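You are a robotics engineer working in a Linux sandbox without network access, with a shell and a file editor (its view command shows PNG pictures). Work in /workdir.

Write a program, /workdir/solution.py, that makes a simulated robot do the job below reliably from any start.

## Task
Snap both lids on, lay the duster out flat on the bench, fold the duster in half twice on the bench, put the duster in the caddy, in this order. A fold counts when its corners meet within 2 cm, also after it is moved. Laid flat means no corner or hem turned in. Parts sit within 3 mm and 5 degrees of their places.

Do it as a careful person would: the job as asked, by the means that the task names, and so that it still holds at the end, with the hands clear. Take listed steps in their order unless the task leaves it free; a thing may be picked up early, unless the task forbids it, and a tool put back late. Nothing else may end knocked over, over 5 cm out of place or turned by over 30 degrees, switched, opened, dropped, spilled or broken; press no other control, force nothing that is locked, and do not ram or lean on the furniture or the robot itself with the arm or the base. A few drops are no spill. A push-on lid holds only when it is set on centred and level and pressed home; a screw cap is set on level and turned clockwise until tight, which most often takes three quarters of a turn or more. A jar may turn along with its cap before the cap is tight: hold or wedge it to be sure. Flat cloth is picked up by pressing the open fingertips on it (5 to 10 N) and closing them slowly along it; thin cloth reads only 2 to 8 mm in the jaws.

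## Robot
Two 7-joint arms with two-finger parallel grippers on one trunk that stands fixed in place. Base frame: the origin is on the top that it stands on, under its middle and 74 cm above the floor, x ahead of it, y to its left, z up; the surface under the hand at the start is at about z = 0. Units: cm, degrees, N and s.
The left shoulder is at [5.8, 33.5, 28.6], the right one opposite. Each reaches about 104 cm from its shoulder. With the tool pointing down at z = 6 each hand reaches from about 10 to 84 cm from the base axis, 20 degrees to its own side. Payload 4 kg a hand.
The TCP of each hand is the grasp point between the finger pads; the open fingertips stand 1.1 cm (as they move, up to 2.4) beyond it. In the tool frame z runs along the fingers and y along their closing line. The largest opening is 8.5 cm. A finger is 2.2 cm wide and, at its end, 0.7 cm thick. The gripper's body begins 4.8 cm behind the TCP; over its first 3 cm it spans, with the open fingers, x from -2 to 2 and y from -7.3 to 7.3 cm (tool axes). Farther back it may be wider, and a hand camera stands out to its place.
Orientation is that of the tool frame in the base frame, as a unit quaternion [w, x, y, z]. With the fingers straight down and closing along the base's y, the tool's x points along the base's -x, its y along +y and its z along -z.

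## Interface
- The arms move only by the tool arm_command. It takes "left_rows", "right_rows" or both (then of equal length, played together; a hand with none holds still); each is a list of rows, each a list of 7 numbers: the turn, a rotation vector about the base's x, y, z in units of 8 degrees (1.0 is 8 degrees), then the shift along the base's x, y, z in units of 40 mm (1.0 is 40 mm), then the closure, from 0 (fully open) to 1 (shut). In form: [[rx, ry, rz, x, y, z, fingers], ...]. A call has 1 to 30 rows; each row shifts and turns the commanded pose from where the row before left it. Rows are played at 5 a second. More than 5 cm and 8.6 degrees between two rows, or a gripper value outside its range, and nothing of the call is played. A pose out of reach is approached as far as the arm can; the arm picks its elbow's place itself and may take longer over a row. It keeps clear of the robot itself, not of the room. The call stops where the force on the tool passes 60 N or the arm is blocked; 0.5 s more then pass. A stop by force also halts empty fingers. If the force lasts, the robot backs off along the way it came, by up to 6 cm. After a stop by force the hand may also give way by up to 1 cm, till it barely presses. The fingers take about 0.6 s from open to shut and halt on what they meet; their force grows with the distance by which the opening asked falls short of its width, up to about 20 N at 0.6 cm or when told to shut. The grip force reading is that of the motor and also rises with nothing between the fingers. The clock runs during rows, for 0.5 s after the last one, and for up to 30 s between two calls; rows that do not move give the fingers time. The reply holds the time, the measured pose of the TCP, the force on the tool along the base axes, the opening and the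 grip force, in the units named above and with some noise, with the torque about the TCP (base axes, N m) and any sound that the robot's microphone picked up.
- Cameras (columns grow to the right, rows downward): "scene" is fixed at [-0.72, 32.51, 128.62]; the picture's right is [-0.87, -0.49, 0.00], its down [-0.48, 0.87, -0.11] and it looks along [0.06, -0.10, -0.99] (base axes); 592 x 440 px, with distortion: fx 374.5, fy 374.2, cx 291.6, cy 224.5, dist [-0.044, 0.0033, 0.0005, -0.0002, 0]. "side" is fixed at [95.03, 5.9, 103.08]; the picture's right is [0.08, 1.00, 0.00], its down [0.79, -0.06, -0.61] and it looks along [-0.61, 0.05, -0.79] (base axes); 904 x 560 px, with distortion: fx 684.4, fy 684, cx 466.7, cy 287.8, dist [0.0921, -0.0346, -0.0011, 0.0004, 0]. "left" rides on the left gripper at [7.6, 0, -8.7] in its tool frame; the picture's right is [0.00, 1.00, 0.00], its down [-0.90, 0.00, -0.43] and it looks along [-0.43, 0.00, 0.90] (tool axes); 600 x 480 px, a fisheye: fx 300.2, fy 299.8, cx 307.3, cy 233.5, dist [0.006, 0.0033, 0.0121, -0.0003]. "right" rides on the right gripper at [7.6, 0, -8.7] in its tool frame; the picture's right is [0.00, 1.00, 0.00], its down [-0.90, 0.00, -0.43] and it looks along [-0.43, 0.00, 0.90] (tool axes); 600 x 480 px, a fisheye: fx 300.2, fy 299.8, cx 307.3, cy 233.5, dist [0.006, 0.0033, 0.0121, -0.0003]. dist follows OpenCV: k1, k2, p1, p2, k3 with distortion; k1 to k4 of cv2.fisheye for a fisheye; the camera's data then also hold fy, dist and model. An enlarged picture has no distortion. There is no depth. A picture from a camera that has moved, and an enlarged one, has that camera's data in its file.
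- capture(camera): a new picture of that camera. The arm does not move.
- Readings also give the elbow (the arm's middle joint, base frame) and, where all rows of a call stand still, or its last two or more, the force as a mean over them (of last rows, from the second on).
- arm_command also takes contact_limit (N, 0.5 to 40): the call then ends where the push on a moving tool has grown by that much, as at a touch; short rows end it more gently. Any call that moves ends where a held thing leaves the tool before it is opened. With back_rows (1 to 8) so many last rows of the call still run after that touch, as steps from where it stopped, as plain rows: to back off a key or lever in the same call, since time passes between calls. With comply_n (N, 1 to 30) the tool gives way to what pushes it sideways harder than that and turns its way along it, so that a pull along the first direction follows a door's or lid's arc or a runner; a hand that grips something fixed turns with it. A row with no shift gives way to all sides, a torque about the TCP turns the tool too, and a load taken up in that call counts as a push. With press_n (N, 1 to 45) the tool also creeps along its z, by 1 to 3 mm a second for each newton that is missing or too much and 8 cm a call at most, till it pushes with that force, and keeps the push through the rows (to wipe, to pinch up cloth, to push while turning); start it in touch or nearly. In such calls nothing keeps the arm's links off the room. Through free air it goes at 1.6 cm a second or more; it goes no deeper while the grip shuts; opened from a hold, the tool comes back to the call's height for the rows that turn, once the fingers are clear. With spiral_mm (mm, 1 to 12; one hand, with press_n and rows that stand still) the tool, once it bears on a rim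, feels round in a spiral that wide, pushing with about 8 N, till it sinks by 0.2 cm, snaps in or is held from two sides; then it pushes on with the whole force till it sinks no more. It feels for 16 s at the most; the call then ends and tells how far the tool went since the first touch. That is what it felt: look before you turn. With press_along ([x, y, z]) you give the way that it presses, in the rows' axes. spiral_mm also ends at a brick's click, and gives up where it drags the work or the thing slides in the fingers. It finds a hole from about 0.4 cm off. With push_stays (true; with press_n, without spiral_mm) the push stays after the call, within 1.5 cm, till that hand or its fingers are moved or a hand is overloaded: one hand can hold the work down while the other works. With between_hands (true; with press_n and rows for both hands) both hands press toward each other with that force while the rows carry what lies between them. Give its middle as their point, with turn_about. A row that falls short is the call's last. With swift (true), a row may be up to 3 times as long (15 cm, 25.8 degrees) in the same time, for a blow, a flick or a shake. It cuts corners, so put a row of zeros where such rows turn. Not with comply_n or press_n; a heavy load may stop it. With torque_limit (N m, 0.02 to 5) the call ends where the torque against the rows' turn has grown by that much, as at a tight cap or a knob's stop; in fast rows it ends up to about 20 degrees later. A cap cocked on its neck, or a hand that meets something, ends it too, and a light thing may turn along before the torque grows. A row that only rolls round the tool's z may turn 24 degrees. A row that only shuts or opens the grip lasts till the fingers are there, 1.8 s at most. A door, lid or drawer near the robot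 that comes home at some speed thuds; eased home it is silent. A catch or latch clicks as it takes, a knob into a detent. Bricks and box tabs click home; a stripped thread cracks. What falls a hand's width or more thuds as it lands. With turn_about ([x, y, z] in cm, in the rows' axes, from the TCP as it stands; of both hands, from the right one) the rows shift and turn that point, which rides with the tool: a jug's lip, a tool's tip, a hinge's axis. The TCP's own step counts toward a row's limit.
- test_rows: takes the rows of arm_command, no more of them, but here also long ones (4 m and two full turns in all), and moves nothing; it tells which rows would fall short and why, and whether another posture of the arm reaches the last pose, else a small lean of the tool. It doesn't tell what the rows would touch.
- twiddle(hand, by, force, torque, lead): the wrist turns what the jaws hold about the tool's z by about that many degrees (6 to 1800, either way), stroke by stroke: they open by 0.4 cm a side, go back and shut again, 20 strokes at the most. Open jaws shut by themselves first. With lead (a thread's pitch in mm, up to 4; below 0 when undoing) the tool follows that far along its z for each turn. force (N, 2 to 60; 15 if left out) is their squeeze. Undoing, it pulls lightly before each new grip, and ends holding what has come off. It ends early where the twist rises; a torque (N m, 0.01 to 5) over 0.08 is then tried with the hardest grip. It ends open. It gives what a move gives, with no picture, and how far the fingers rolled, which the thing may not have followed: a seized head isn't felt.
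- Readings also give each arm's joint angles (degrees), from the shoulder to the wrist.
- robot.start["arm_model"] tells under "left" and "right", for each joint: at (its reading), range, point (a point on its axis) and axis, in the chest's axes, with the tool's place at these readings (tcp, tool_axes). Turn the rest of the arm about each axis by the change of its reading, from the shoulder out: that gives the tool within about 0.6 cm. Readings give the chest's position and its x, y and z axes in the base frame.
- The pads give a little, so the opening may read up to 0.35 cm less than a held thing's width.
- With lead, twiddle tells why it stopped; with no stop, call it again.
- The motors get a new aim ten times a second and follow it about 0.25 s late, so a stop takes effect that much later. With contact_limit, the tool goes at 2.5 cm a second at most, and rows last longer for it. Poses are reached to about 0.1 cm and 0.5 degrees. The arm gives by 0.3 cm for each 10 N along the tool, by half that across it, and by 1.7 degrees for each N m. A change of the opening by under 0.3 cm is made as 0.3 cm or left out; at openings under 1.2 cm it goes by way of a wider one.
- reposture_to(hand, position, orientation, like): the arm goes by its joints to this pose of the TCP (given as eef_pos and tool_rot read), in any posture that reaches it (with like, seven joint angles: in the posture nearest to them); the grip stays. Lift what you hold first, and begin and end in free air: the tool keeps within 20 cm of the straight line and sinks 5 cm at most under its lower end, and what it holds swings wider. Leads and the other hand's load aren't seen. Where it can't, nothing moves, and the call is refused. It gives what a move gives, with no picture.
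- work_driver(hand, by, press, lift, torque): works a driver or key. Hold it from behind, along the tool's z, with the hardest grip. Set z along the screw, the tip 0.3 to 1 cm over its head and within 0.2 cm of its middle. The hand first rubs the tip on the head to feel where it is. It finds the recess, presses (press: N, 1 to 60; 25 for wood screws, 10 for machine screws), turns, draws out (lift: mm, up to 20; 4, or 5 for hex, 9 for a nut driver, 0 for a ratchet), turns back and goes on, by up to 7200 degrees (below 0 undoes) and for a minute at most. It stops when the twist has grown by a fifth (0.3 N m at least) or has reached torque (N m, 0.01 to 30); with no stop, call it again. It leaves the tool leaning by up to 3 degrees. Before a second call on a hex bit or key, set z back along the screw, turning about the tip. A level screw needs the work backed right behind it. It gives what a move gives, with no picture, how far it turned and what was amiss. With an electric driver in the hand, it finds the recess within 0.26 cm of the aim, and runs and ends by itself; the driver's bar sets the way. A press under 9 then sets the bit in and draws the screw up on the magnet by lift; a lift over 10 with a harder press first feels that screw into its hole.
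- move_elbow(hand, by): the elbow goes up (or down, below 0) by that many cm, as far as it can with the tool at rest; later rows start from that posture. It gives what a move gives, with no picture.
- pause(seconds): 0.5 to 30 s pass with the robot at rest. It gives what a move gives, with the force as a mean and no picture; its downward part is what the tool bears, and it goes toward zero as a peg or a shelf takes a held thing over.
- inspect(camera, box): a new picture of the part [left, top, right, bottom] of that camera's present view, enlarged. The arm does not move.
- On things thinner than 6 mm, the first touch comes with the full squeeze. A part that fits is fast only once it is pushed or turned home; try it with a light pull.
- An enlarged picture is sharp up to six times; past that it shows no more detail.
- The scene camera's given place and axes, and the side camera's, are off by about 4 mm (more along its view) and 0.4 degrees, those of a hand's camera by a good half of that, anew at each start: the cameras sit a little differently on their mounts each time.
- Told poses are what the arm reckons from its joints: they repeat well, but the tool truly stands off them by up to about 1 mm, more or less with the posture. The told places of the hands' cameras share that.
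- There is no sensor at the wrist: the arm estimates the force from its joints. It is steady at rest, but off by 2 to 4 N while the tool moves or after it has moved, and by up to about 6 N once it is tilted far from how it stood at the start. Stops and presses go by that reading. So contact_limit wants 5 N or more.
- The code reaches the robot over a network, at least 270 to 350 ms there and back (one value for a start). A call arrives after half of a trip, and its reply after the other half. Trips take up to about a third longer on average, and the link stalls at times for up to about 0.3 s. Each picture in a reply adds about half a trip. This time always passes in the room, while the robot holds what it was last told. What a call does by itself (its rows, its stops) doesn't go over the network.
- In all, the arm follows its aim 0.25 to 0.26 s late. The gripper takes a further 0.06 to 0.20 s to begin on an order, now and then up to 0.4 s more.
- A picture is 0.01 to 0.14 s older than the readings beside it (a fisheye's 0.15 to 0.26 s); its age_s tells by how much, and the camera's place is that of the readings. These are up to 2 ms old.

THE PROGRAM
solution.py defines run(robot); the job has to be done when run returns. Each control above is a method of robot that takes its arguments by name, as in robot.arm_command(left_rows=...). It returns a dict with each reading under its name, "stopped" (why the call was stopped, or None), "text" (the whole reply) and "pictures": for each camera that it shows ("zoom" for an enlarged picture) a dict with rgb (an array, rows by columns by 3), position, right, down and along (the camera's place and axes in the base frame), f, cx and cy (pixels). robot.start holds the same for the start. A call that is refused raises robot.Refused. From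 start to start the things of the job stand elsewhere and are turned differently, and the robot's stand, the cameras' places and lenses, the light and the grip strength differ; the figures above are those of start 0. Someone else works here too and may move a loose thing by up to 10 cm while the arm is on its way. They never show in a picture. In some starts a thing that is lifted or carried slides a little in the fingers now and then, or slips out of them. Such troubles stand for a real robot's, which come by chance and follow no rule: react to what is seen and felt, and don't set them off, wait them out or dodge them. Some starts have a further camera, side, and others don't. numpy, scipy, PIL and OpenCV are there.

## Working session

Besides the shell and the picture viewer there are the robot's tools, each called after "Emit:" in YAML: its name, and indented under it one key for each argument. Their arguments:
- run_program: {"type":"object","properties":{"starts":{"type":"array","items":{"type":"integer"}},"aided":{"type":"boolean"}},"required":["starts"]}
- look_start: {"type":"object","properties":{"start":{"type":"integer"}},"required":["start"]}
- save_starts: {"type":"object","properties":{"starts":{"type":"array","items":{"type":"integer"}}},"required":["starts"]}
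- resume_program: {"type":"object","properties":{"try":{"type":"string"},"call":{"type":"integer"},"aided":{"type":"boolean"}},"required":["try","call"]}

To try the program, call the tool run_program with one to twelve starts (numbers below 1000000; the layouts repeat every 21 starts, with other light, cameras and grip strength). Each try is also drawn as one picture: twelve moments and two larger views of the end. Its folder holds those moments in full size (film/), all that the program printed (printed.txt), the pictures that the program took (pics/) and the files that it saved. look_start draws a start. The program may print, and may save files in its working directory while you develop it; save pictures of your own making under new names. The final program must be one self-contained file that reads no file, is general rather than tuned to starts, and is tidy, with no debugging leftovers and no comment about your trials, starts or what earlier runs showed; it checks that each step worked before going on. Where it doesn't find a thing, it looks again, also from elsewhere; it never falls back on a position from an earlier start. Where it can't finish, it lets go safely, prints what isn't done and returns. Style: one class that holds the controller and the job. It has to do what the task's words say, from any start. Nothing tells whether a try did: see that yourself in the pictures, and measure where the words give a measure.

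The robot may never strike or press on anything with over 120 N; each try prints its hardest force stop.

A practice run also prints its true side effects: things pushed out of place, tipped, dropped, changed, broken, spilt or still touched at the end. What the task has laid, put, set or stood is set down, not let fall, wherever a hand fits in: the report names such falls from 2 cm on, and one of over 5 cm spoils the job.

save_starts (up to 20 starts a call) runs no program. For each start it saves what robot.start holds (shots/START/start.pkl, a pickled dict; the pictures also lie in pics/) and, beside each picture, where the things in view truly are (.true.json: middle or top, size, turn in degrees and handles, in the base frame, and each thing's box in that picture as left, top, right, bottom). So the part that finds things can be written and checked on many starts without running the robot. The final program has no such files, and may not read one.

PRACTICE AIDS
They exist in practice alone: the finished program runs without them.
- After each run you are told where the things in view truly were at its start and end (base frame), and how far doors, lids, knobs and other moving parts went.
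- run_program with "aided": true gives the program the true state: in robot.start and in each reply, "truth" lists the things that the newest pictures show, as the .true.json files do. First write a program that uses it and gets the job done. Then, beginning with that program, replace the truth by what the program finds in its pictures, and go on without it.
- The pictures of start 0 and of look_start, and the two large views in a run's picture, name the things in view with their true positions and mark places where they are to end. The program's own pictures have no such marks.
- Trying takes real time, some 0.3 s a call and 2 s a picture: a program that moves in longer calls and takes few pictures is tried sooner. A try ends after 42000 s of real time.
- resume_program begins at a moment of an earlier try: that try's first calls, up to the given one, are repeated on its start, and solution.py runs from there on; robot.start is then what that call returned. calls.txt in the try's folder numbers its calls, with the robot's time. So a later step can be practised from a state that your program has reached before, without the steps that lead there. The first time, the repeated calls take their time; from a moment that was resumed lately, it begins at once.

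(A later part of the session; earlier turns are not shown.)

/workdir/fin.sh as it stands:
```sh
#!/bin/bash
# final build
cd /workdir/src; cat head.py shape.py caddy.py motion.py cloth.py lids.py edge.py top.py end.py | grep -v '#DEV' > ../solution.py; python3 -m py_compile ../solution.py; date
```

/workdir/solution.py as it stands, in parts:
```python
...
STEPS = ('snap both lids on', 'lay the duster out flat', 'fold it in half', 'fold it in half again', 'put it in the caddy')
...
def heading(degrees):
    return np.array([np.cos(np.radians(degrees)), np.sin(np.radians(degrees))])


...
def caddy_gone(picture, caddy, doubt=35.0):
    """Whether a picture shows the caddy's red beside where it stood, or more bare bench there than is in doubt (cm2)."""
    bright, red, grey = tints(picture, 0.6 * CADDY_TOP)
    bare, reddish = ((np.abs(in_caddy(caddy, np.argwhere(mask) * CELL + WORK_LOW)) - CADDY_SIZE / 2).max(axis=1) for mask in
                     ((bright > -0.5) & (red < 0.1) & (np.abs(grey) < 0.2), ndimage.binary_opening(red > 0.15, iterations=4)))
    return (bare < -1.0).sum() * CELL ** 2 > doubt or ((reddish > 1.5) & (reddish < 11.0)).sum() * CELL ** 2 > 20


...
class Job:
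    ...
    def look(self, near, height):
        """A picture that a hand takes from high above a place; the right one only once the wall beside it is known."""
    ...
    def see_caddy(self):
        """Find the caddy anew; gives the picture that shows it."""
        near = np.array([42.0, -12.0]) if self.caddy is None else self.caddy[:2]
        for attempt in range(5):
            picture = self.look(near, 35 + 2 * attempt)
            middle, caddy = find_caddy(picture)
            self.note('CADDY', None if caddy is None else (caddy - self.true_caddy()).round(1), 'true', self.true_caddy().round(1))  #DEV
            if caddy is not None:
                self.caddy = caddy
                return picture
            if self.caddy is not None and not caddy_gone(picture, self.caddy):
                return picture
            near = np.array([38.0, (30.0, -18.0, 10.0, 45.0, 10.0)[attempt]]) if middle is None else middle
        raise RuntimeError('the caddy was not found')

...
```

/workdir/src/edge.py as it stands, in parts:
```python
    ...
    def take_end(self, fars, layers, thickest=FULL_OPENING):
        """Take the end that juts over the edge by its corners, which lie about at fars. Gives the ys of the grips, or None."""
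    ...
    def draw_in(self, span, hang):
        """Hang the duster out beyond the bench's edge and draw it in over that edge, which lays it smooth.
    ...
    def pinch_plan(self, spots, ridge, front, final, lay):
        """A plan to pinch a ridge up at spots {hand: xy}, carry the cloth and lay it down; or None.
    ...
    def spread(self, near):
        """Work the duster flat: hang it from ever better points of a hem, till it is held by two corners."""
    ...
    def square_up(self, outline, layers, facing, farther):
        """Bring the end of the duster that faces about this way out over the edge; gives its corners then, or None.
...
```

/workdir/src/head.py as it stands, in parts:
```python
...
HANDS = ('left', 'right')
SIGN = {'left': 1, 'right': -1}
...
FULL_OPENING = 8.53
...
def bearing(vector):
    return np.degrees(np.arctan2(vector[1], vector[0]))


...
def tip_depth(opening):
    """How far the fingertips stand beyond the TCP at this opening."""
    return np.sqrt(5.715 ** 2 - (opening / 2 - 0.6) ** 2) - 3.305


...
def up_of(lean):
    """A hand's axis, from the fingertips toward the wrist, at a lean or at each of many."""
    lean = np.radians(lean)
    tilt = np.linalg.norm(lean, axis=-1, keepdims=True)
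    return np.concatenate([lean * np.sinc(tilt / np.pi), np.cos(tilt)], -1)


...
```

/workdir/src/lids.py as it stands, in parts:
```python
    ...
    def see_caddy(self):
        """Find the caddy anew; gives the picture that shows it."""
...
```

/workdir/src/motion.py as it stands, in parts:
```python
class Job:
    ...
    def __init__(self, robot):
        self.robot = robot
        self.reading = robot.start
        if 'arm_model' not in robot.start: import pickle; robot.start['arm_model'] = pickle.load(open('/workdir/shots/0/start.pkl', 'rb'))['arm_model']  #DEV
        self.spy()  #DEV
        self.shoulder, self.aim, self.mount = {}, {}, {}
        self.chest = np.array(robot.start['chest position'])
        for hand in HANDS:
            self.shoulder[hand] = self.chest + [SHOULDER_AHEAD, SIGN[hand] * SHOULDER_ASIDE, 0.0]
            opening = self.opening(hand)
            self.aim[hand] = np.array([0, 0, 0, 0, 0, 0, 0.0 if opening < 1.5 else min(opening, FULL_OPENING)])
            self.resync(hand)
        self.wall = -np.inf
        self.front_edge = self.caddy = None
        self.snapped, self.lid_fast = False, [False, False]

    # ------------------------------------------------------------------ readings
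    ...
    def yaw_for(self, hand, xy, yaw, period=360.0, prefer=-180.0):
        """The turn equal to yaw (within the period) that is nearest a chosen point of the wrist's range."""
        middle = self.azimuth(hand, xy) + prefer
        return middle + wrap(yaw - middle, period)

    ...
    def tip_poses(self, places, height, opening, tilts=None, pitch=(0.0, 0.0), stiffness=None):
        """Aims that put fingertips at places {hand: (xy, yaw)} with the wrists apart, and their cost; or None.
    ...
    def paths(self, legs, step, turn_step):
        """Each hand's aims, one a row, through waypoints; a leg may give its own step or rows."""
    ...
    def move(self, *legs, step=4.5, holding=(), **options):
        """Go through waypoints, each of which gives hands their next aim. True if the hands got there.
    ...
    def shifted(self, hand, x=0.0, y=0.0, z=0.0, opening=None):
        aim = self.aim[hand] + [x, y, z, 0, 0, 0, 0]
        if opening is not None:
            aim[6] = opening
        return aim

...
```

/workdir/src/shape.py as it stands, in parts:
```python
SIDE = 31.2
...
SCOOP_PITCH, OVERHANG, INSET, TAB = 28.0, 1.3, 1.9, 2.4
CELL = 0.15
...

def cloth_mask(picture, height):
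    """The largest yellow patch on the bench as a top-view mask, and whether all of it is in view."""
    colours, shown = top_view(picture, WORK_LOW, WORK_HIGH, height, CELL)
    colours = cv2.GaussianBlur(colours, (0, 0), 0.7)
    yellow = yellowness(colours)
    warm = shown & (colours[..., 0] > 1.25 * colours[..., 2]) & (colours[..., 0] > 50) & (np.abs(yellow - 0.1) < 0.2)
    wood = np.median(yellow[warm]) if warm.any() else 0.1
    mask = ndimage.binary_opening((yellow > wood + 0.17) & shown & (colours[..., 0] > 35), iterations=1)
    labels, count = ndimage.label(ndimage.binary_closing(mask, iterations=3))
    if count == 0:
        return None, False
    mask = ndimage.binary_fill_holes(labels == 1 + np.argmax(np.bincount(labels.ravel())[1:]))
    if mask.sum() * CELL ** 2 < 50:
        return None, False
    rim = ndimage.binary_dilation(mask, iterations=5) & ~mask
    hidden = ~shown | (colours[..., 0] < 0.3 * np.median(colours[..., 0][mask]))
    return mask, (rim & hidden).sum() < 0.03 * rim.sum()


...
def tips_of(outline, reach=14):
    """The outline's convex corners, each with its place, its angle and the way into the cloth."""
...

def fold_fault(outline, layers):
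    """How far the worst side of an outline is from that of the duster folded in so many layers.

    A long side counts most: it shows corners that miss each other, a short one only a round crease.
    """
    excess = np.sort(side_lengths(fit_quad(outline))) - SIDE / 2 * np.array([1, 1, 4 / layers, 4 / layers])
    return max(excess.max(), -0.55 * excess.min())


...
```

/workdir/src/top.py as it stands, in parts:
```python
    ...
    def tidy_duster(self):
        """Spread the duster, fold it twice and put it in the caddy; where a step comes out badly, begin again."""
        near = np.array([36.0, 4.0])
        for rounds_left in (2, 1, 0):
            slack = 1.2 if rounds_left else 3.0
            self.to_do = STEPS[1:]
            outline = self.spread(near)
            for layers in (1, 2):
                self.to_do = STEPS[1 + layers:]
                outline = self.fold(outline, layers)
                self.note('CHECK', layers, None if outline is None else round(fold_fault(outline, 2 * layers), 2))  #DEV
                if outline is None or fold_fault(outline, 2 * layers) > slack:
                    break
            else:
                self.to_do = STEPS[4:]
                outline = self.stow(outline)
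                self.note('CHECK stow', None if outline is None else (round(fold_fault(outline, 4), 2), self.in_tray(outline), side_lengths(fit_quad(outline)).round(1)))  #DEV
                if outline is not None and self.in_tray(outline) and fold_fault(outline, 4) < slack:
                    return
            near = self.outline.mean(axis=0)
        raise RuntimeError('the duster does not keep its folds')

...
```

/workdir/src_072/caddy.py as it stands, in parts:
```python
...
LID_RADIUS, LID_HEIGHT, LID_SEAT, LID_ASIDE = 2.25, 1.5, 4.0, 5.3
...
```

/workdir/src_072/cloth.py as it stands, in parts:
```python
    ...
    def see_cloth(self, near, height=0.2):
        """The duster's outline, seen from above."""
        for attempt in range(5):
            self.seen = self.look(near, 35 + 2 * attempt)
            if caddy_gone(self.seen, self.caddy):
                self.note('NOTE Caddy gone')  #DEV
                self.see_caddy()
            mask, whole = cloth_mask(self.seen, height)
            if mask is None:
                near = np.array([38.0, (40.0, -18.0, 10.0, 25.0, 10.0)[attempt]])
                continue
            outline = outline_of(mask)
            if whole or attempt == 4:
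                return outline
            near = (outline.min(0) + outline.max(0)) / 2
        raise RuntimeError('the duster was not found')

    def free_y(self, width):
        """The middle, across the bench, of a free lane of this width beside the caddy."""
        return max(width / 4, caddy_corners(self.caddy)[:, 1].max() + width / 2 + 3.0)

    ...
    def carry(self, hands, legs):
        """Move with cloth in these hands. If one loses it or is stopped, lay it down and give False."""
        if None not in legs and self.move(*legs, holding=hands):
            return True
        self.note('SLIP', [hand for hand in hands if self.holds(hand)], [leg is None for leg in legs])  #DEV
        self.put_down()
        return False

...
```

```bash
cd /workdir && cat src/edge.py
```

```text
    # ------------------------------------------------------------------ working at the bench's edge

    def bring_out(self, end, axis, length, width, overhang):
        """Slide the duster till one end of it, which faces along an axis, juts so far over the bench's edge."""
        middle = end - length / 2 * axis
        goal = np.array([self.front_edge + overhang - length / 2, self.free_y(width)])
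        if width > 0.7 * SIDE:
            row = end - (4.5 if goal[0] > middle[0] - 0.5 else length - 4.5) * axis
            spots = {hand: row + SIGN[hand] * (width / 2 - 5.0) * left_of(axis) for hand in HANDS}
        elif length > 0.7 * SIDE:
            spots = {hand: middle + SIGN[hand] * (length / 2 - 3.3) * axis for hand in HANDS}
        else:
            spots = {'left': middle}
        spots = {hand: np.minimum(spot, [self.front_edge - 2.2, np.inf]) for hand, spot in spots.items()}
        return self.slide(spots, middle, goal, -bearing(axis), bearing(axis), 1.2 - length * width / SIDE ** 2 / 2)

    def scoop_legs(self, ys, layers, yaws=(-90.0, 90.0)):
        """Legs that bring one finger of each hand {hand: y} up under cloth that juts over the edge, and shut on it; or None."""
        sine, cosine = np.sin(np.radians(SCOOP_PITCH)), np.cos(np.radians(SCOOP_PITCH))
        yaws = {hand: self.yaw_for(hand, [self.front_edge, ys[hand]], yaw) for hand, yaw in zip(HANDS, yaws)}
        top = 0.7 + LAYER * layers
        stages = [(3.5, 3.5, FULL_OPENING), (3.5, -2.6, FULL_OPENING), (0.3, -2.6, FULL_OPENING), (0.45, -1.4, 6.5),
                  (0.15, -0.2, 4.5), (-0.25, top - 0.45, 3.0), (-0.6, top, 1.8), (-0.65, top, 0.9), (-0.7, top, 0.0)]
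        legs = []
        for out, height, opening in stages:
            x = self.front_edge + out - opening / 2 * cosine + 0.5 * sine
            aims = self.tip_poses({hand: (np.array([x, ys[hand]]), yaws[hand]) for hand in HANDS}, height - 0.75 * sine, opening,
                                  {hand: tilt_of(legs[-1][hand]) for hand in HANDS} if legs else None, (SCOOP_PITCH, 0.0))
            if aims is None:
                return None
            legs.append({**aims, 'step': 1.5, 'rows': 3})
        return legs

    def scoop(self, legs, thickest=FULL_OPENING):
        """Take cloth by its faces, along scoop_legs. True if each hand holds it, and no lump of it; else they have let go."""
        if legs is None:
            return False
        shut = self.move(*legs, {'rows': 4})
        self.du('shut'); self.note('PINCH scoop', 0, [self.opening(h) for h in HANDS], [round(tilt_of(self.aim[h])) for h in HANDS])  #DEV
        if shut and all(0.1 < self.opening(hand) < thickest for hand in HANDS):
            return True
        self.move(*legs[::-1])
        return False

    def corner_seen(self, hand, guess, far, height):
        """Where the near or far corner on a hand's side lies, as that hand's camera shows it from close by."""
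        view = self.picture(hand)
        mask, _ = cloth_mask(view, height)
        corner = guess if mask is None else corner_of(mask, guess, np.array([1 if far else -1, SIGN[hand]]))
        self.dump(view, 'corner', [corner], low=guess - 10, high=guess + 10, outline=None if mask is None else outline_of(mask))  #DEV
        return corner

    def take_end(self, fars, layers, thickest=FULL_OPENING):
        """Take the end that juts over the edge by its corners, which lie about at fars. Gives the ys of the grips, or None."""
        legs = self.scoop_legs({hand: fars[hand][1] - SIGN[hand] * INSET for hand in HANDS}, layers)
        if legs is None or not self.move(*self.approach(legs[0]), {'rows': 1}):
            self.note('NOTE no scoop', legs is None)  #DEV
            return None
        fars = {hand: self.corner_seen(hand, fars[hand], True, 0.0) for hand in HANDS}
        self.note('NOTE far', [fars[h].round(1).tolist() for h in HANDS])  #DEV
        ys = {hand: fars[hand][1] - SIGN[hand] * INSET for hand in HANDS}
        return ys if self.scoop(self.scoop_legs(ys, layers), thickest) else None

    def held_at(self, spots, height, pitch, step):
        """A leg that brings the shut fingertips to spots at a height, with the wrists pitched toward +x; or None."""
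        aims = self.tip_poses({hand: (spots[hand], self.aim[hand][3]) for hand in HANDS}, height, 0.0, None, (pitch, 0.0), 1.0)
        return aims and {**aims, 'step': step}

    def letting_go(self, places, way, top, wide):
        """Legs that let go of cloth held by its faces, so that its end lies down along a way at the height top; or None.

        The trailing finger irons that end forward and pats it flat, while the leading one draws out from under it.
        """
        stages = ((-0.3, 1.6, 0.5, 10.0), (0.6, 1.8, 0.4, 0.0), (1.7, 2.0, 0.35, -6.0), (1.7, wide, 0.35, -6.0),
                  (1.7, wide, -0.15, -6.0), (1.7, wide, 7.0, -6.0))
        legs = []
        for ironed, opening, clearance, pitch in stages:
            moved = {hand: (xy + (ironed + opening / 2) * way, yaw) for hand, (xy, yaw) in places.items()}
            legs.append(self.tip_poses(moved, top + clearance, opening, None, pitch * way, 1.0))
        if None in legs:
            return None
        return [*({**leg, 'step': 0.6, 'rows': 3} for leg in legs[:-1]), {'rows': 8}, {**legs[-1], 'step': 1.0}]

    def let_go(self, spots, layers):
        """Lay cloth that is held by its faces down at spots, with its end toward the robot, and let go."""
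        legs = self.letting_go({hand: (spots[hand], self.aim[hand][3]) for hand in HANDS}, heading(180), LAYER * layers, 4.5)
        if not self.carry(HANDS, [legs and self.held_at(spots, 0.3 + LAYER * layers, -20.0, 0.6), {'rows': 2}]):
            return False
        self.du('held'); self.film('held')  #DEV
        self.move(*legs[:-1]); self.note('NOTE pat', [round(self.force(h)[2]) for h in HANDS], [self.aim[h][4:6].round().tolist() for h in HANDS]); legs = legs[-1:]  #DEV
        done = self.move(*legs)
        self.du('off')  #DEV
        return done

    def draw_in(self, span, hang):
        """Hang the duster out beyond the bench's edge and draw it in over that edge, which lays it smooth.

        Gives the spots, just ahead of the hands, at which all of it will lie on the bench; or None.
        """
        def spots(out):
            return {hand: np.array([self.front_edge + out, self.free_y(SIDE) + SIGN[hand] * span / 2]) for hand in HANDS}

        stages = ((1.5, hang + 2.0, 0.0, 2.5), (1.5, 0.45 * hang, 0.0, 2.5), (-1.0 - 0.45 * hang, 2.5, -10.0, 2.0), (1.0 - hang, 1.5, -15.0, 2.0))
        legs = [self.held_at(spots(out), *stage) for out, *stage in stages]
        return spots(-2.2 - hang) if self.carry(HANDS, [legs[0], {'rows': 12}, *legs[1:]]) else None

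    # ------------------------------------------------------------------ spreading

    def pinch_plan(self, spots, ridge, front, final, lay):
        """A plan to pinch a ridge up at spots {hand: xy}, carry the cloth and lay it down; or None.

        In the air the line from the right hand to the left turns to the bearing final, and the ridge into that line.
        """
        points = list(spots.values())
        span = distance(points[0], points[-1])
        line = bearing(spots['left'] - spots['right']) if span else ridge
        turn, twist = wrap(final - line, 360 if span else 180), wrap(ridge - line, 180)
        yaws = {}
        for hand, spot in spots.items():
            goal = lay['end'] + SIGN[hand] * span / 2 * heading(final)
            shift = (self.azimuth(hand, goal) - self.azimuth(hand, spot) - turn + twist) / 2
            yaws[hand] = self.yaw_for(hand, spot, line + twist + 90 * (1 + SIGN[hand]), 360 if 0 < span < 21 else 180, shift - 180)
        grounds = [self.ground(spot) for spot in points]
        arms = [np.linspace(self.shoulder[hand][:2], spot, 30) for hand, spot in spots.items()]
        gap = np.linalg.norm(arms[0][:, None] - arms[-1][None], axis=2).min()
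        if None in grounds or gap < 0.3 * span:
            return None
        low = self.tip_poses({hand: (spots[hand], yaws[hand]) for hand in spots}, max(grounds) + 0.8, PINCH)
        if low is None:
            return None
        plan = {'low': low, 'yaws': yaws, 'line': line, 'turn': turn, 'swing': turn - twist, 'span': max(0.0, span - 0.3),
                'front': front, 'cost': low['cost'] + 0.5 * abs(twist) + 30 * (1 - gap / span if span else 0)}
        return self.routed(plan, middle_of(points) - front * PINCH / 2, lay)

    def drag_plan(self, outline, tip, caution):
        """A plan to hang the duster from one tip and draw it out along the bench, so that a corner trails."""
        end = np.array([38.0, min(self.free_y(SIDE) + 26, 50.0)])
        lay = {'end': end, 'way': heading(90), 'hang': 36.0, 'brush': 5.0, 'floor': 0.3}
        plans = []
        for ridge in bearing(tip['inward']) + np.array([0, 45, 90, 135]):
            spots = {'left': pinch_spot(outline, tip['point'], ridge, PINCH, caution)}
            plans += [self.pinch_plan(spots, ridge, np.zeros(2), ridge + turn, lay) for turn in (0, 45)]
        return self.best_of(plans)

    def hang_plan(self, outline, ends, caution):
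        """A plan to hang the duster from two points, between which its outline runs anticlockwise."""
        end = np.array([self.front_edge - 7.0, self.free_y(SIDE)])
        lay = {'end': end, 'way': heading(0), 'hang': SIDE - 4.5, 'brush': 5.0, 'floor': 0.25}
        line, plans = bearing(ends[1] - ends[0]), []
        for twist in (0, 45, -45, 90):
            spots = [pinch_spot(outline, point, line + twist, PINCH, caution) for point in ends]
            ridge = bearing(spots[1] - spots[0])
            front = heading(ridge - 90) * (twist == 0)
            if distance(*spots) > 12 + abs(twist) / 30:
                plans += [self.pinch_plan(dict(zip(HANDS, both)), ridge + twist, front, 90.0, lay) for both in (spots, spots[::-1])]
        return self.best_of(plans)

    def lay_out(self, plan):
        """With the duster pinched by a plan: lift it, pull it taut and lay it down. Gives how it was laid, or None."""
        hands, lay, legs = list(plan['yaws']), plan['lay'], plan['legs']
        if not self.carry(hands, plan['lift']):
            return None
        if len(hands) == 2:
            span = self.pull_taut(plan)
            if SIDE - 6.0 < span < SIDE - 0.5 and all(map(self.holds, HANDS)):
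                spots = self.draw_in(span, SIDE - 2.5)
                if spots is None or not self.carry(HANDS, [self.held_at(spots, 0.25, 0.0, 1.2)]):
                    return None
                self.release(HANDS, np.zeros(2))
                return {'way': heading(180), 'hands': 2}
            legs = self.laying(plan, span, **{**lay, 'end': lay['end'] + [0.0, max(0.0, span / 2 - SIDE / 2)]}) or legs
        if not self.carry(hands, [{'rows': 5}, *legs]):
            return None
        self.release(hands, lay['way'] * (len(hands) == 2))
        return {'way': lay['way'], 'hands': len(hands)}

    def lay_by_hem(self, ends):
        """Take the hem that faces the bench's edge by its faces, and lay the duster afresh. Gives how it was laid, or None."""
        width, axis = distance(*ends), -left_of(unit(ends[1] - ends[0]))
        if not self.bring_out(middle_of(ends), axis, SIDE - 4.0, width, OVERHANG):
            return None
        ys = self.take_end({hand: np.array([self.front_edge + OVERHANG, self.free_y(width) + SIGN[hand] * width / 2]) for hand in HANDS}, 1)
        if ys is None:
            return None
        lifted = self.held_at({hand: np.array([self.front_edge - 1.0, ys[hand]]) for hand in HANDS}, 6.0, 15.0, 2.0)
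        spots = self.carry(HANDS, [lifted]) and self.draw_in(min(SIDE - 2 * INSET - 0.3, ys['left'] - ys['right'] + 1.0), SIDE - TAB)
        return {'way': heading(180), 'hands': 2} if spots and self.let_go(spots, 1) else None

    def draw_back(self, outline):
        """Slide a duster that hangs over the bench's edge farther onto the bench."""
        inner = outline + 4.5 * np.array([unit(outline.mean(axis=0) - point) for point in outline])
        spots = {hand: inner[np.argmax(inner @ [-1.0, 0.6 * SIGN[hand]])] for hand in HANDS}
        if distance(*spots.values()) < 19.0:
            spots = {'left': inner[np.argmin(inner[:, 0])]}
        middle = middle_of(spots.values())
        self.slide(spots, middle, middle - [np.clip(middle[0] - 24.0, 3.0, 10.0), 0.0], 0.0, 0.0)

    def wipe_corner(self, outline):
        """Brush the worst corner outward with a fingertip that just clears the cloth, while the other hand holds that down."""
        quad = fit_quad(outline)
        corner = quad[np.argmax(corner_faults(outline, quad))]
        outward = unit(corner - quad.mean(axis=0))
        wiper, holder = HANDS if outward[1] > 0 else HANDS[::-1]
        yaws = {hand: self.yaw_for(hand, corner - back * outward, bearing(outward) + 90, 180) for hand, back in ((wiper, 8.0), (holder, 33.0))}
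        legs = [self.tip_poses({wiper: (corner - back * outward, yaws[wiper]), holder: (corner - 33.0 * outward, yaws[holder])}, 0.3, FULL_OPENING)
                for back in (12.0, 8.5, 5.0)]
        if None not in legs and self.move(*self.approach(legs[0])):
            self.press([holder], 6.0)
            self.move(*({wiper: leg[wiper]} for leg in legs), {'rows': 2}, step=0.5)
            self.du('wiped'); self.note('NOTE Wipe')  #DEV
            self.move(self.raised(6.0), step=1.0)

    def spread(self, near):
        """Work the duster flat: hang it from ever better points of a hem, till it is held by two corners."""
        laid, misses, barren, by_hem, drawn = None, 0, 0, 0, False
        for attempt in range(45):
            self.outline = outline = self.see_cloth(near)
            near, area = outline.mean(axis=0), area_of(outline)
            corner, hem = flat_faults(outline)
            self.du('look'); self.note('SHAPE', attempt, 'area', round(area), 'faults', round(corner, 2), round(hem, 2), 'misses', misses, 't', self.reading['clock'])  #DEV
            jutting = outline[:, 0].max() > self.front_edge - 0.2
            if corner < (1.0 if attempt < 35 else 1.3) and hem < 1.1 and not jutting and caddy_gap(self.caddy, outline) > 0.8:
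                self.dump(self.seen, 'flat', outline=outline)  #DEV
                return outline
            drawn = jutting and not drawn
            if drawn:
                self.note('NOTE draw back'); self.dump(self.seen, 'back', outline=outline)  #DEV
                self.draw_back(outline)
                continue
            ends = front_hem(outline, laid) if by_hem < 2 + 2 * nearly_flat(outline) else None
            if ends is not None:
                self.note('NOTE by hem'); self.dump(self.seen, 'hem', ends, outline=outline)  #DEV
                if nearly_flat(outline) and corner > hem:
                    self.wipe_corner(outline)
                laid, by_hem, near = self.lay_by_hem(ends), by_hem + 1, np.array([39.0, self.free_y(SIDE)])
                continue
            barren = 0 if area > 0.7 * SIDE ** 2 else barren + 1
            caution, hang = 0.6 * (misses % 3), misses < 3 and (barren % 6 or not barren)
            plans = itertools.chain((self.hang_plan(outline, ends, caution) for ends in hold_points(outline, laid) if hang),
                                    (self.drag_plan(outline, tip, caution) for tip in drag_tips(outline, laid, misses)))
            plan = next(filter(None, plans), None)
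            if plan is None:
                raise RuntimeError('the duster lies out of reach')
            hands = list(plan['yaws'])
            if not self.pinch(plan) or min(map(self.opening, hands)) < 0.15:
                self.move({**{hand: self.shifted(hand, z=-1.5) for hand in hands}, 'step': 1.0})
                self.release(hands, plan['front'])
                misses += 1
                continue
            laid, misses, by_hem = self.lay_out(plan), 0, 0
            near = np.array([38.0, self.free_y(SIDE) + 6 * (len(hands) == 1)])
        raise RuntimeError('the duster is not spread out flat')

    # ------------------------------------------------------------------ folding and stowing

    def square_up(self, outline, layers, facing, farther):
        """Bring the end of the duster that faces about this way out over the edge; gives its corners then, or None.

        The short, twice folded duster is stiffer and can jut out more.
        """
        length, width = SIDE / (1 + (layers == 4)), SIDE / (1 + (layers > 1))
        overhang = OVERHANG + 0.6 * (layers == 4) + farther
        for _ in range(3):
            quad = fit_quad(outline)
            middles = (quad + np.roll(quad, -1, 0)) / 2
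            end, back = max(zip(middles, np.roll(middles, 2, 0)),
                            key=lambda pair: unit(pair[0] - pair[1]) @ facing - 0.3 * abs(distance(*pair) - length))
            axis = unit(end - back)
            if end[0] > self.front_edge - 1.3:
                end = back + max(length - 0.2, distance(end, back)) * axis
            if abs(end[0] - self.front_edge - overhang) + abs(axis[1]) * width / 2 < 0.9 and end[1] > self.free_y(width) - 1.5:
                return quad
            if not self.bring_out(end, axis, length, width, overhang):
                return None
            self.outline = outline = self.see_cloth(np.array([self.front_edge - length / 2, self.free_y(width)]), LAYER * (layers + 1))
            self.du('slid'); self.dump(self.seen, 'slid', outline=outline); self.note('SIDES slid', fit_quad(outline).round(1).tolist())  #DEV
            facing = heading(0)
        return None

    def fold_over(self, ys, nears, layers):
        """With the far end in the hands at ys: lay its corners on the near ones. True if that was done.

        Layers cling once they touch, so the crease has to be in its place while the upper one still hangs.
        """
        stages = ((1.3, 2.0, 20.0), (4.5, 6.5, 0.0), (8.5, 11.0, -30.0), (12.0, 11.5, -30.0), (16.0, 11.5, -15.0))
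        rise = [self.held_at({hand: np.array([self.front_edge - inward, ys[hand]]) for hand in HANDS}, height, pitch, 1.2)
                for inward, height, pitch in stages]
        if not self.carry(HANDS, [*rise, {'rows': 2}]):
            return False
        self.du('top'); self.film('top')  #DEV
        ends, tabs = {}, []
        for hand in HANDS:
            near = self.corner_seen(hand, nears[hand], False, LAYER * layers)
            tabs.append(np.clip(SIDE - (self.front_edge - 0.3 - near[0]), 1.0, 4.0) + 1.0 * (layers > 1))
            ends[hand] = near + [tabs[-1], -SIGN[hand] * INSET]
            self.note('NOTE near', near.round(1), 'tab', round(tabs[-1], 1))  #DEV
        heights = (SIDE / 2 - 0.5 - np.mean(tabs), 9.0, 6.0, 3.0)
        fall = [self.held_at({hand: ends[hand] + [max(height - 2.0, 0.4 * height), 0.0] for hand in HANDS}, height, -25.0, 0.9)
                for height in heights]
        return self.carry(HANDS, fall) and self.let_go(ends, 2 * layers)

    def fold(self, outline, layers):
        """Fold the duster, which lies in so many layers, in half. Gives its outline then, or None if that failed."""
        for thickest, farther in itertools.product((0.65, FULL_OPENING), (0.0, 1.0)):
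            quad = self.square_up(outline, layers, heading(10), farther)
            if quad is None:
                return None
            quad = quad[np.argsort(quad[:, 0])]
            nears, fars = (dict(zip(HANDS, pair[np.argsort(-pair[:, 1])])) for pair in (quad[:2], quad[2:]))
            ys = self.take_end(fars, layers, thickest)
            if ys and not self.fold_over(ys, nears, layers):
                return None
            self.outline = outline = self.see_cloth(np.array([35.0 if ys else 42.0, quad[:, 1].mean()]), LAYER * (2 * layers + 1))
            if ys:
                self.dump(self.seen, f'fold{layers}', outline=outline); self.gaps(f'fold{layers}', heading(180)); self.note('SIDES', side_lengths(fit_quad(outline)).round(1))  #DEV
                return outline
        return None

    def tray_lays(self, side, askew):
        """Ways to lay the folded duster in the tray, toward one of its sides, that leave the fingers room to let go."""
        half, hang, turn = SIDE / 4 + 0.3, SIDE / 2 - TAB, 90 * side + askew
        taken = np.array([[-half, half], [-half, -half], [half, half], [half, -half], [hang - 2.3, 7.0], [hang - 2.3, -7.0]])
        taken = taken @ [heading(turn), heading(turn + 90)]
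        low, high = -TRAY_SIZE / 2 - taken.min(axis=0), TRAY_SIZE / 2 - taken.max(axis=0)
        way = heading(self.caddy[2] + turn)
        for shares in sorted(itertools.product((0.0, -0.35, 0.35), repeat=2), key=np.linalg.norm) if (low < high).all() else ():
            middle = from_caddy(self.caddy, TRAY_MIDDLE + (low + high) / 2 + (high - low) * shares)
            yield {'end': middle + (hang - SIDE / 4) * way, 'way': way, 'hang': hang, 'brush': 1.0,
                   'floor': TRAY_FLOOR + 0.8, 'pitch': 20.0, 'pace': 1.2}

    def stow_plan(self, scoop, ys, lay, cost):
        """A plan to take the folded duster along scoop legs, at ys, and lay it in the tray; or None."""
        span, turn = ys['left'] - ys['right'], wrap(bearing(lay['way']), 180)
        plan = {'low': scoop[0], 'scoop': scoop, 'yaws': {hand: scoop[-1][hand][3] for hand in HANDS},
                'line': 90.0, 'turn': turn, 'swing': turn, 'span': span, 'cost': cost + 0.1 * abs(turn)}
        places = {hand: self.eased(hand, lay['end'] + SIGN[hand] * span / 2 * heading(90 + turn), yaw + turn)
                  for hand, yaw in plan['yaws'].items()}
        plan['off'] = self.letting_go(places, lay['way'], TRAY_FLOOR + 4 * LAYER, 3.0)
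        return plan['off'] and self.routed(plan, np.array([self.front_edge - 1.0, middle_of(ys.values())]), lay, LIDS_TOP - 1.5)

    def stow_plans(self, ys, yaws):
        """Plans, the cheapest first, to take the folded duster at ys with hands turned by yaws, and lay it in the tray."""
        scoop, plans = self.scoop_legs(ys, 4, yaws), []
        for side, askew in itertools.product(range(4) if scoop else (), range(-24, 25, 8)):
            tried = (self.stow_plan(scoop, ys, lay, 0.5 * abs(askew) + 6 * (side % 2) + 2 * rank)
                     for rank, lay in enumerate(self.tray_lays(side, askew)))
            plans += itertools.islice(filter(None, tried), 2)
        return sorted(plans, key=lambda plan: plan['cost'])

    def ready_to_stow(self, ys):
        """Bring the hands before the folded duster, turned so that they can also lay it in the tray. Gives the plan for that."""
        for dearest, yaws in itertools.product((55.0, np.inf), ((-90.0, 90.0), (90.0, 90.0), (-90.0, -90.0))):
            plans = [plan for plan in self.stow_plans(ys, yaws) if plan['cost'] < dearest]
            self.note('STOW', yaws, len(plans))  #DEV
            if not plans or not self.move(*self.approach(plans[0]['low'])):
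                continue
            for hand in HANDS:
                self.raise_elbow(hand)
            for plan in plans:
                if self.can_move(*plan['scoop'], *plan['lift'], *plan['legs'], *plan['off']):
                    self.note('PLAN cost', round(plan['cost']), 'turn', round(plan['turn']), 'way', round(bearing(plan['lay']['way'])), 'least', round(self.least, 1))  #DEV
                    return plan
            self.move(self.raised(), {hand: self.park(hand) for hand in HANDS})
        raise RuntimeError('the caddy is out of reach')

    def stow(self, outline):
        """Carry the folded duster into the caddy. Gives its outline then, or None if that failed."""
        self.see_caddy()
        for facing, farther in ((180, 0.0), (0, 1.0), (0, 0.0), (0, 1.0)):
            quad = self.square_up(outline, 4, heading(facing), farther)
            if quad is None:
                return None
            low, high = np.sort(quad[np.argsort(quad[:, 0])[2:], 1])
            plan = self.ready_to_stow({'left': high - INSET, 'right': low + INSET})
            if self.scoop(plan['scoop']):
                if not self.carry(HANDS, [*plan['lift'], {'rows': 5}]):
                    return None
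                self.gaps('hang', plan['lay']['way']); self.film('hang')  #DEV
                if caddy_gone(self.picture('right'), self.caddy, 90.0):
                    self.note('NOTE Caddy gone at hang')  #DEV
                    self.put_down()
                    return None
                if not self.carry(HANDS, [*plan['legs'], {'rows': 2}]):
                    return None
                self.gaps('laid', plan['lay']['way'])  #DEV
                self.move(*plan['off'])
                self.outline = outline = self.see_cloth(from_caddy(self.caddy, TRAY_MIDDLE), TRAY_FLOOR + 5 * LAYER)
                self.gaps('stow', plan['lay']['way']); self.dump(self.seen, 'stow', low=(14, -56), high=(60, 12), outline=outline)  #DEV
                return outline
            self.outline = outline = self.see_cloth(np.array([48.0, (low + high) / 2]), 5 * LAYER)
        return None
```

```bash
cd /workdir && cp -r src src_077 && python3 - <<'EOF'
import re
def sub(f, a, b, n=1):
    s = open('src/'+f).read()
    assert s.count(a) >= 1, (f, a)
    if n: assert s.count(a) == n, (f, a, s.count(a))
    open('src/'+f, 'w').write(s.replace(a, b))

sub('shape.py', '''def fold_fault(outline, layers):''', '''def fold_fault(outline, layers, short_weight=0.55):''')
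sub('shape.py', '''return max(excess.max(), -0.55 * excess.min())''', '''return max(excess.max(), -short_weight * excess.min())''')
sub('top.py', '''and fold_fault(outline, 4) < slack:''', '''and fold_fault(outline, 4, 0.35) < slack:''')
sub('edge.py', '''self.square_up(outline, layers, heading(10), farther)''', '''self.square_up(outline, layers, heading(10 if layers == 1 else 45), farther)''')

sub('cloth.py', '''            self.seen = self.look(near, 35 + 2 * attempt)
            if caddy_gone(self.seen, self.caddy):''', '''            picture = self.look(near, 35 + 2 * attempt)
            self.seen = picture  #DEV
            if caddy_gone(picture, self.caddy):''')
sub('cloth.py', '''cloth_mask(self.seen, height)''', '''cloth_mask(picture, height)''')
sub('cloth.py', '''            if whole or attempt == 4:
                return outline''', '''            if whole or attempt == 4:
                self.duster_at = outline.mean(axis=0)
                self.outline = outline  #DEV
                return outline''')
sub('edge.py', 'self.outline = outline = ', 'outline = ', 0)
sub('top.py', '''        near = np.array([36.0, 4.0])
''', '')
sub('top.py', '''outline = self.spread(near)''', '''outline = self.spread(self.duster_at)''')
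sub('top.py', '''            near = self.outline.mean(axis=0)
''', '')
sub('top.py', '''        self.to_do = STEPS
        try:''', '''        try:''')
sub('motion.py', '''        self.snapped, self.lid_fast = False, [False, False]
''', '''        self.duster_at = np.array([36.0, 4.0])
        self.snapped, self.lid_fast = False, [False, False]
        self.to_do = STEPS
''')
EOF
./fin.sh; awk 'length > 130 {print FILENAME": "FNR": "length": "$0}' solution.py; wc -l solution.py
```

```text
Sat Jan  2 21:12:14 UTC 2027
solution.py: 106: 135:     return np.array(axes), np.array(points), turn @ model['tcp'] + shift, Rotation.from_matrix(turn @ np.transpose(model['tool_axes']))
solution.py: 151: 132:     sides = [(edges + [0.0, aim[6] / 2 + inside, tip_depth(aim[6])]) * [1, sign, 1] for inside in (0.07, -0.07) for sign in (-1, 1)]
solution.py: 248: 138:     return [(doubt + 2.0 * (length < SIDE - 2.0 and any(tip['index'] in sound for tip in ends)), *ends) for doubt, *ends, length in pairs]
solution.py: 309: 136:     tips = sorted(tips_of(outline), key=lambda tip: abs(tip['angle'] - 65) - 100 * (tail is not None and tip['index'] == tail['index']))
solution.py: 378: 133:         edges = [offsets[np.abs(offsets[:, 1 - axis] - across) < 0.3, axis].min(initial=9.0) for across in (1.5, 2.2, 2.9, 3.6, 4.3)]
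solution.py: 413: 134:     return [np.where(shown, tint - np.median(tint[wood if wood.any() else shown]), np.nan) for tint in (red, red - green, blue - red)]
solution.py: 484: 134:         peaks = (response == ndimage.maximum_filter1d(response, 9, axis=1)) & (response >= (0.95 if lid else 0.4) * strength[:, None])
solution.py: 512: 133:         ring = np.clip(index + (LID_RADIUS + 1.2) / CELL * heading(np.arange(0, 360, 10)).T, 0, np.array(grey.shape) - 1).astype(int)
solution.py: 516: 138:             lids.append(np.array([*(camera[:2] + (spot - camera[:2]) * (camera[2] - foot - LID_HEIGHT / 2) / (camera[2] - level)), foot]))
solution.py: 740: 138:                 return bool(rest) and self.move(*({hand: paths[hand][row] for hand in paths} for row in rest), holding=holding, **options)
solution.py: 795: 131:         """Legs that bring hands down to these aims from above; two hands turn well apart, and an idle one keeps out of the way."""
solution.py: 1092: 137:         self.move({'right': self.shifted('right', *astray)}, {'right': self.shifted('right', *astray, -1.1)}, step=0.12, contact_limit=6)
solution.py: 1102: 131:         middle = aim[:2] - up_of(aim[4:6])[:2] * (tip_depth(2 * LID_RADIUS) - 0.5) - np.clip(tilt / 4, -0.9, 0.9) * heading(aim[3])
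solution.py: 1146: 148:         pictures = itertools.chain([self.see_caddy()], (self.look([x, self.caddy[1] + aside], 40.0) for x, aside in ((44, -5), (28, 12), (40, 30))))
solution.py: 1267: 146:         stages = ((1.5, hang + 2.0, 0.0, 2.5), (1.5, 0.45 * hang, 0.0, 2.5), (-1.0 - 0.45 * hang, 2.5, -10.0, 2.0), (1.0 - hang, 1.5, -15.0, 2.0))
solution.py: 1286: 131:             yaws[hand] = self.yaw_for(hand, spot, line + twist + 90 * (1 + SIGN[hand]), 360 if 0 < span < 21 else 180, shift - 180)
solution.py: 1319: 132:                 plans += [self.pinch_plan(dict(zip(HANDS, both)), ridge + twist, front, 90.0, lay) for both in (spots, spots[::-1])]
solution.py: 1346: 140:         ys = self.take_end({hand: np.array([self.front_edge + OVERHANG, self.free_y(width) + SIGN[hand] * width / 2]) for hand in HANDS}, 1)
solution.py: 1350: 133:         spots = self.carry(HANDS, [lifted]) and self.draw_in(min(SIDE - 2 * INSET - 0.3, ys['left'] - ys['right'] + 1.0), SIDE - TAB)
solution.py: 1368: 143:         yaws = {hand: self.yaw_for(hand, corner - back * outward, bearing(outward) + 90, 180) for hand, back in ((wiper, 8.0), (holder, 33.0))}
solution.py: 1369: 147:         legs = [self.tip_poses({wiper: (corner - back * outward, yaws[wiper]), holder: (corner - 33.0 * outward, yaws[holder])}, 0.3, FULL_OPENING)
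1591 solution.py
```

```bash
cd /workdir && cat > /tmp/sub.py <<'EOF'
def sub(f, a, b, n=1):
    s = open('/workdir/src/'+f).read()
    assert s.count(a) >= 1, (f, a)
    if n: assert s.count(a) == n, (f, a, s.count(a))
    open('/workdir/src/'+f, 'w').write(s.replace(a, b))
EOF
python3 - <<'EOF'
import sys; sys.path.insert(0, '/tmp')
from sub import sub
sub('head.py', '''    return np.array(axes), np.array(points), turn @ model['tcp'] + shift, Rotation.from_matrix(turn @ np.transpose(model['tool_axes']))''',
'''    rotation = Rotation.from_matrix(turn @ np.transpose(model['tool_axes']))
    return np.array(axes), np.array(points), turn @ model['tcp'] + shift, rotation''')
sub('head.py', '''    sides = [(edges + [0.0, aim[6] / 2 + inside, tip_depth(aim[6])]) * [1, sign, 1] for inside in (0.07, -0.07) for sign in (-1, 1)]''',
'''    sides = [(edges + [0.0, aim[6] / 2 + inside, tip_depth(aim[6])]) * [1, sign, 1]
             for inside in (0.07, -0.07) for sign in (-1, 1)]''')
sub('shape.py', '''    return [(doubt + 2.0 * (length < SIDE - 2.0 and any(tip['index'] in sound for tip in ends)), *ends) for doubt, *ends, length in pairs]''',
'''    return [(doubt + 2.0 * (length < SIDE - 2.0 and any(tip['index'] in sound for tip in ends)), *ends)
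            for doubt, *ends, length in pairs]''')
sub('shape.py', '''    tips = sorted(tips_of(outline), key=lambda tip: abs(tip['angle'] - 65) - 100 * (tail is not None and tip['index'] == tail['index']))''',
'''    tips = sorted(tips_of(outline), key=lambda tip: (tail is None or tip['index'] != tail['index'], abs(tip['angle'] - 65)))''')
sub('shape.py', '''        edges = [offsets[np.abs(offsets[:, 1 - axis] - across) < 0.3, axis].min(initial=9.0) for across in (1.5, 2.2, 2.9, 3.6, 4.3)]''',
'''        edges = [offsets[np.abs(offsets[:, 1 - axis] - across) < 0.3, axis].min(initial=9.0)
                 for across in (1.5, 2.2, 2.9, 3.6, 4.3)]''')
sub('caddy.py', '''    return [np.where(shown, tint - np.median(tint[wood if wood.any() else shown]), np.nan) for tint in (red, red - green, blue - red)]''',
'''    bench = wood if wood.any() else shown
    return [np.where(shown, tint - np.median(tint[bench]), np.nan) for tint in (red, red - green, blue - red)]''')
sub('caddy.py', '''        peaks = (response == ndimage.maximum_filter1d(response, 9, axis=1)) & (response >= (0.95 if lid else 0.4) * strength[:, None])''',
'''        strong = response >= (0.95 if lid else 0.4) * strength[:, None]
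        peaks = strong & (response == ndimage.maximum_filter1d(response, 9, axis=1))''')
sub('caddy.py', '''        ring = np.clip(index + (LID_RADIUS + 1.2) / CELL * heading(np.arange(0, 360, 10)).T, 0, np.array(grey.shape) - 1).astype(int)
''', '''        ring = index + (LID_RADIUS + 1.2) / CELL * heading(np.arange(0, 360, 10)).T
        ring = np.clip(ring, 0, np.array(grey.shape) - 1).astype(int)
''')
sub('caddy.py', '''            lids.append(np.array([*(camera[:2] + (spot - camera[:2]) * (camera[2] - foot - LID_HEIGHT / 2) / (camera[2] - level)), foot]))''',
'''            scale = (camera[2] - foot - LID_HEIGHT / 2) / (camera[2] - level)
            lids.append(np.array([*(camera[:2] + (spot - camera[:2]) * scale), foot]))''')
sub('motion.py', '''                return bool(rest) and self.move(*({hand: paths[hand][row] for hand in paths} for row in rest), holding=holding, **options)''',
'''                onward = [{hand: paths[hand][row] for hand in paths} for row in rest]
                return bool(onward) and self.move(*onward, holding=holding, **options)''')
sub('cloth.py', '''Legs that bring hands down to these aims from above; two hands turn well apart, and an idle one keeps out of the way.''',
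'''Legs that bring hands down to these aims from above; two hands turn well apart, and an idle one keeps away.''')
sub('lids.py', '''        self.move({'right': self.shifted('right', *astray)}, {'right': self.shifted('right', *astray, -1.1)}, step=0.12, contact_limit=6)''',
'''        self.move({'right': self.shifted('right', *astray)}, {'right': self.shifted('right', *astray, -1.1)},
                  step=0.12, contact_limit=6)''')
sub('lids.py', '''        middle = aim[:2] - up_of(aim[4:6])[:2] * (tip_depth(2 * LID_RADIUS) - 0.5) - np.clip(tilt / 4, -0.9, 0.9) * heading(aim[3])''',
'''        tips = aim[:2] - up_of(aim[4:6])[:2] * (tip_depth(2 * LID_RADIUS) - 0.5)
        middle = tips - np.clip(tilt / 4, -0.9, 0.9) * heading(aim[3])''')
sub('lids.py', '''        pictures = itertools.chain([self.see_caddy()], (self.look([x, self.caddy[1] + aside], 40.0) for x, aside in ((44, -5), (28, 12), (40, 30))))
        lids = []
        for picture in pictures:''', '''        elsewhere = (self.look([x, self.caddy[1] + aside], 40.0) for x, aside in ((44, -5), (28, 12), (40, 30)))
        lids = []
        for picture in itertools.chain([self.see_caddy()], elsewhere):''')
sub('edge.py', '''        stages = ((1.5, hang + 2.0, 0.0, 2.5), (1.5, 0.45 * hang, 0.0, 2.5), (-1.0 - 0.45 * hang, 2.5, -10.0, 2.0), (1.0 - hang, 1.5, -15.0, 2.0))''',
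'''        stages = ((1.5, hang + 2.0, 0.0, 2.5), (1.5, 0.45 * hang, 0.0, 2.5),
                  (-1.0 - 0.45 * hang, 2.5, -10.0, 2.0), (1.0 - hang, 1.5, -15.0, 2.0))''')
sub('edge.py', '''            yaws[hand] = self.yaw_for(hand, spot, line + twist + 90 * (1 + SIGN[hand]), 360 if 0 < span < 21 else 180, shift - 180)''',
'''            period = 360 if 0 < span < 21 else 180
            yaws[hand] = self.yaw_for(hand, spot, line + twist + 90 * (1 + SIGN[hand]), period, shift - 180)''')
sub('edge.py', '''                plans += [self.pinch_plan(dict(zip(HANDS, both)), ridge + twist, front, 90.0, lay) for both in (spots, spots[::-1])]''',
'''                plans += [self.pinch_plan(dict(zip(HANDS, both)), ridge + twist, front, 90.0, lay)
                          for both in (spots, spots[::-1])]''')
sub('edge.py', '''        ys = self.take_end({hand: np.array([self.front_edge + OVERHANG, self.free_y(width) + SIGN[hand] * width / 2]) for hand in HANDS}, 1)''',
'''        fars = {hand: np.array([self.front_edge + OVERHANG, self.free_y(width) + SIGN[hand] * width / 2]) for hand in HANDS}
        ys = self.take_end(fars, 1)''')
sub('edge.py', '''        spots = self.carry(HANDS, [lifted]) and self.draw_in(min(SIDE - 2 * INSET - 0.3, ys['left'] - ys['right'] + 1.0), SIDE - TAB)''',
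'''        span = min(SIDE - 2 * INSET - 0.3, ys['left'] - ys['right'] + 1.0)
        spots = self.carry(HANDS, [lifted]) and self.draw_in(span, SIDE - TAB)''')
sub('edge.py', '''        yaws = {hand: self.yaw_for(hand, corner - back * outward, bearing(outward) + 90, 180) for hand, back in ((wiper, 8.0), (holder, 33.0))}
        legs = [self.tip_poses({wiper: (corner - back * outward, yaws[wiper]), holder: (corner - 33.0 * outward, yaws[holder])}, 0.3, FULL_OPENING)
                for back in (12.0, 8.5, 5.0)]''',
'''        yaws = {hand: self.yaw_for(hand, corner - back * outward, bearing(outward) + 90, 180)
                for hand, back in ((wiper, 8.0), (holder, 33.0))}
        held = (corner - 33.0 * outward, yaws[holder])
        legs = [self.tip_poses({wiper: (corner - back * outward, yaws[wiper]), holder: held}, 0.3, FULL_OPENING)
                for back in (12.0, 8.5, 5.0)]''')
EOF
./fin.sh; awk 'length > 130 {print FILENAME": "FNR": "length": "$0}' solution.py
python3 - <<'EOF'
import ast, re, collections
src = open('/workdir/solution.py').read(); tree = ast.parse(src)
names = collections.Counter(re.findall(r'\w+', src))
for n in ast.walk(tree):
    if isinstance(n, ast.FunctionDef) and names[n.name] < 2: print('unused def', n.name)
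for n in tree.body:
    if isinstance(n, ast.Assign):
        for t in ast.walk(n.targets[0]):
            if isinstance(t, ast.Name) and names[t.id] < 2: print('unused const', t.id)
# attributes
cls = [n for n in tree.body if isinstance(n, ast.ClassDef)][0]
defs = {n.name for n in cls.body if isinstance(n, ast.FunctionDef)}
st, ld = set(), set()
for n in ast.walk(cls):
    if isinstance(n, ast.Attribute) and isinstance(n.value, ast.Name) and n.value.id == 'self':
        (st if isinstance(n.ctx, ast.Store) else ld).add(n.attr)
print('loaded not set', ld - st - defs, 'set not loaded', st - ld)
# undefined globals / unused locals
import builtins, symtable
top = symtable.symtable(src, 's', 'exec'); G = {s.get_name() for s in top.get_symbols() if s.is_assigned() or s.is_imported() or s.is_namespace()}
def walk(t):
    for s in t.get_symbols():
        if s.is_global() and s.get_name() not in G and not hasattr(builtins, s.get_name()): print('undefined', t.get_name(), s.get_name())
    for c in t.get_children(): walk(c)
walk(top)
for f in ast.walk(tree):
    if isinstance(f, ast.FunctionDef):
        S = {n.id for n in ast.walk(f) if isinstance(n, ast.Name) and isinstance(n.ctx, ast.Store)} | {a.arg for a in f.args.args}
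        L = {n.id for n in ast.walk(f) if isinstance(n, ast.Name) and isinstance(n.ctx, ast.Load)}
        if S - L - {'_', 'self'}: print('unused local', f.name, S - L - {'_', 'self'})
EOF
grep -n '#' solution.py | grep -v -- '-----'
```

```text
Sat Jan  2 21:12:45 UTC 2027
unused def __init__
loaded not set set() set not loaded set()
unused local find_caddy {'count'}
22:# Balls that enclose a hand: toward its camera, along the closing line, behind the TCP, radius.
248:    # A short side next to one of full length has a hem turned in at its end.
```

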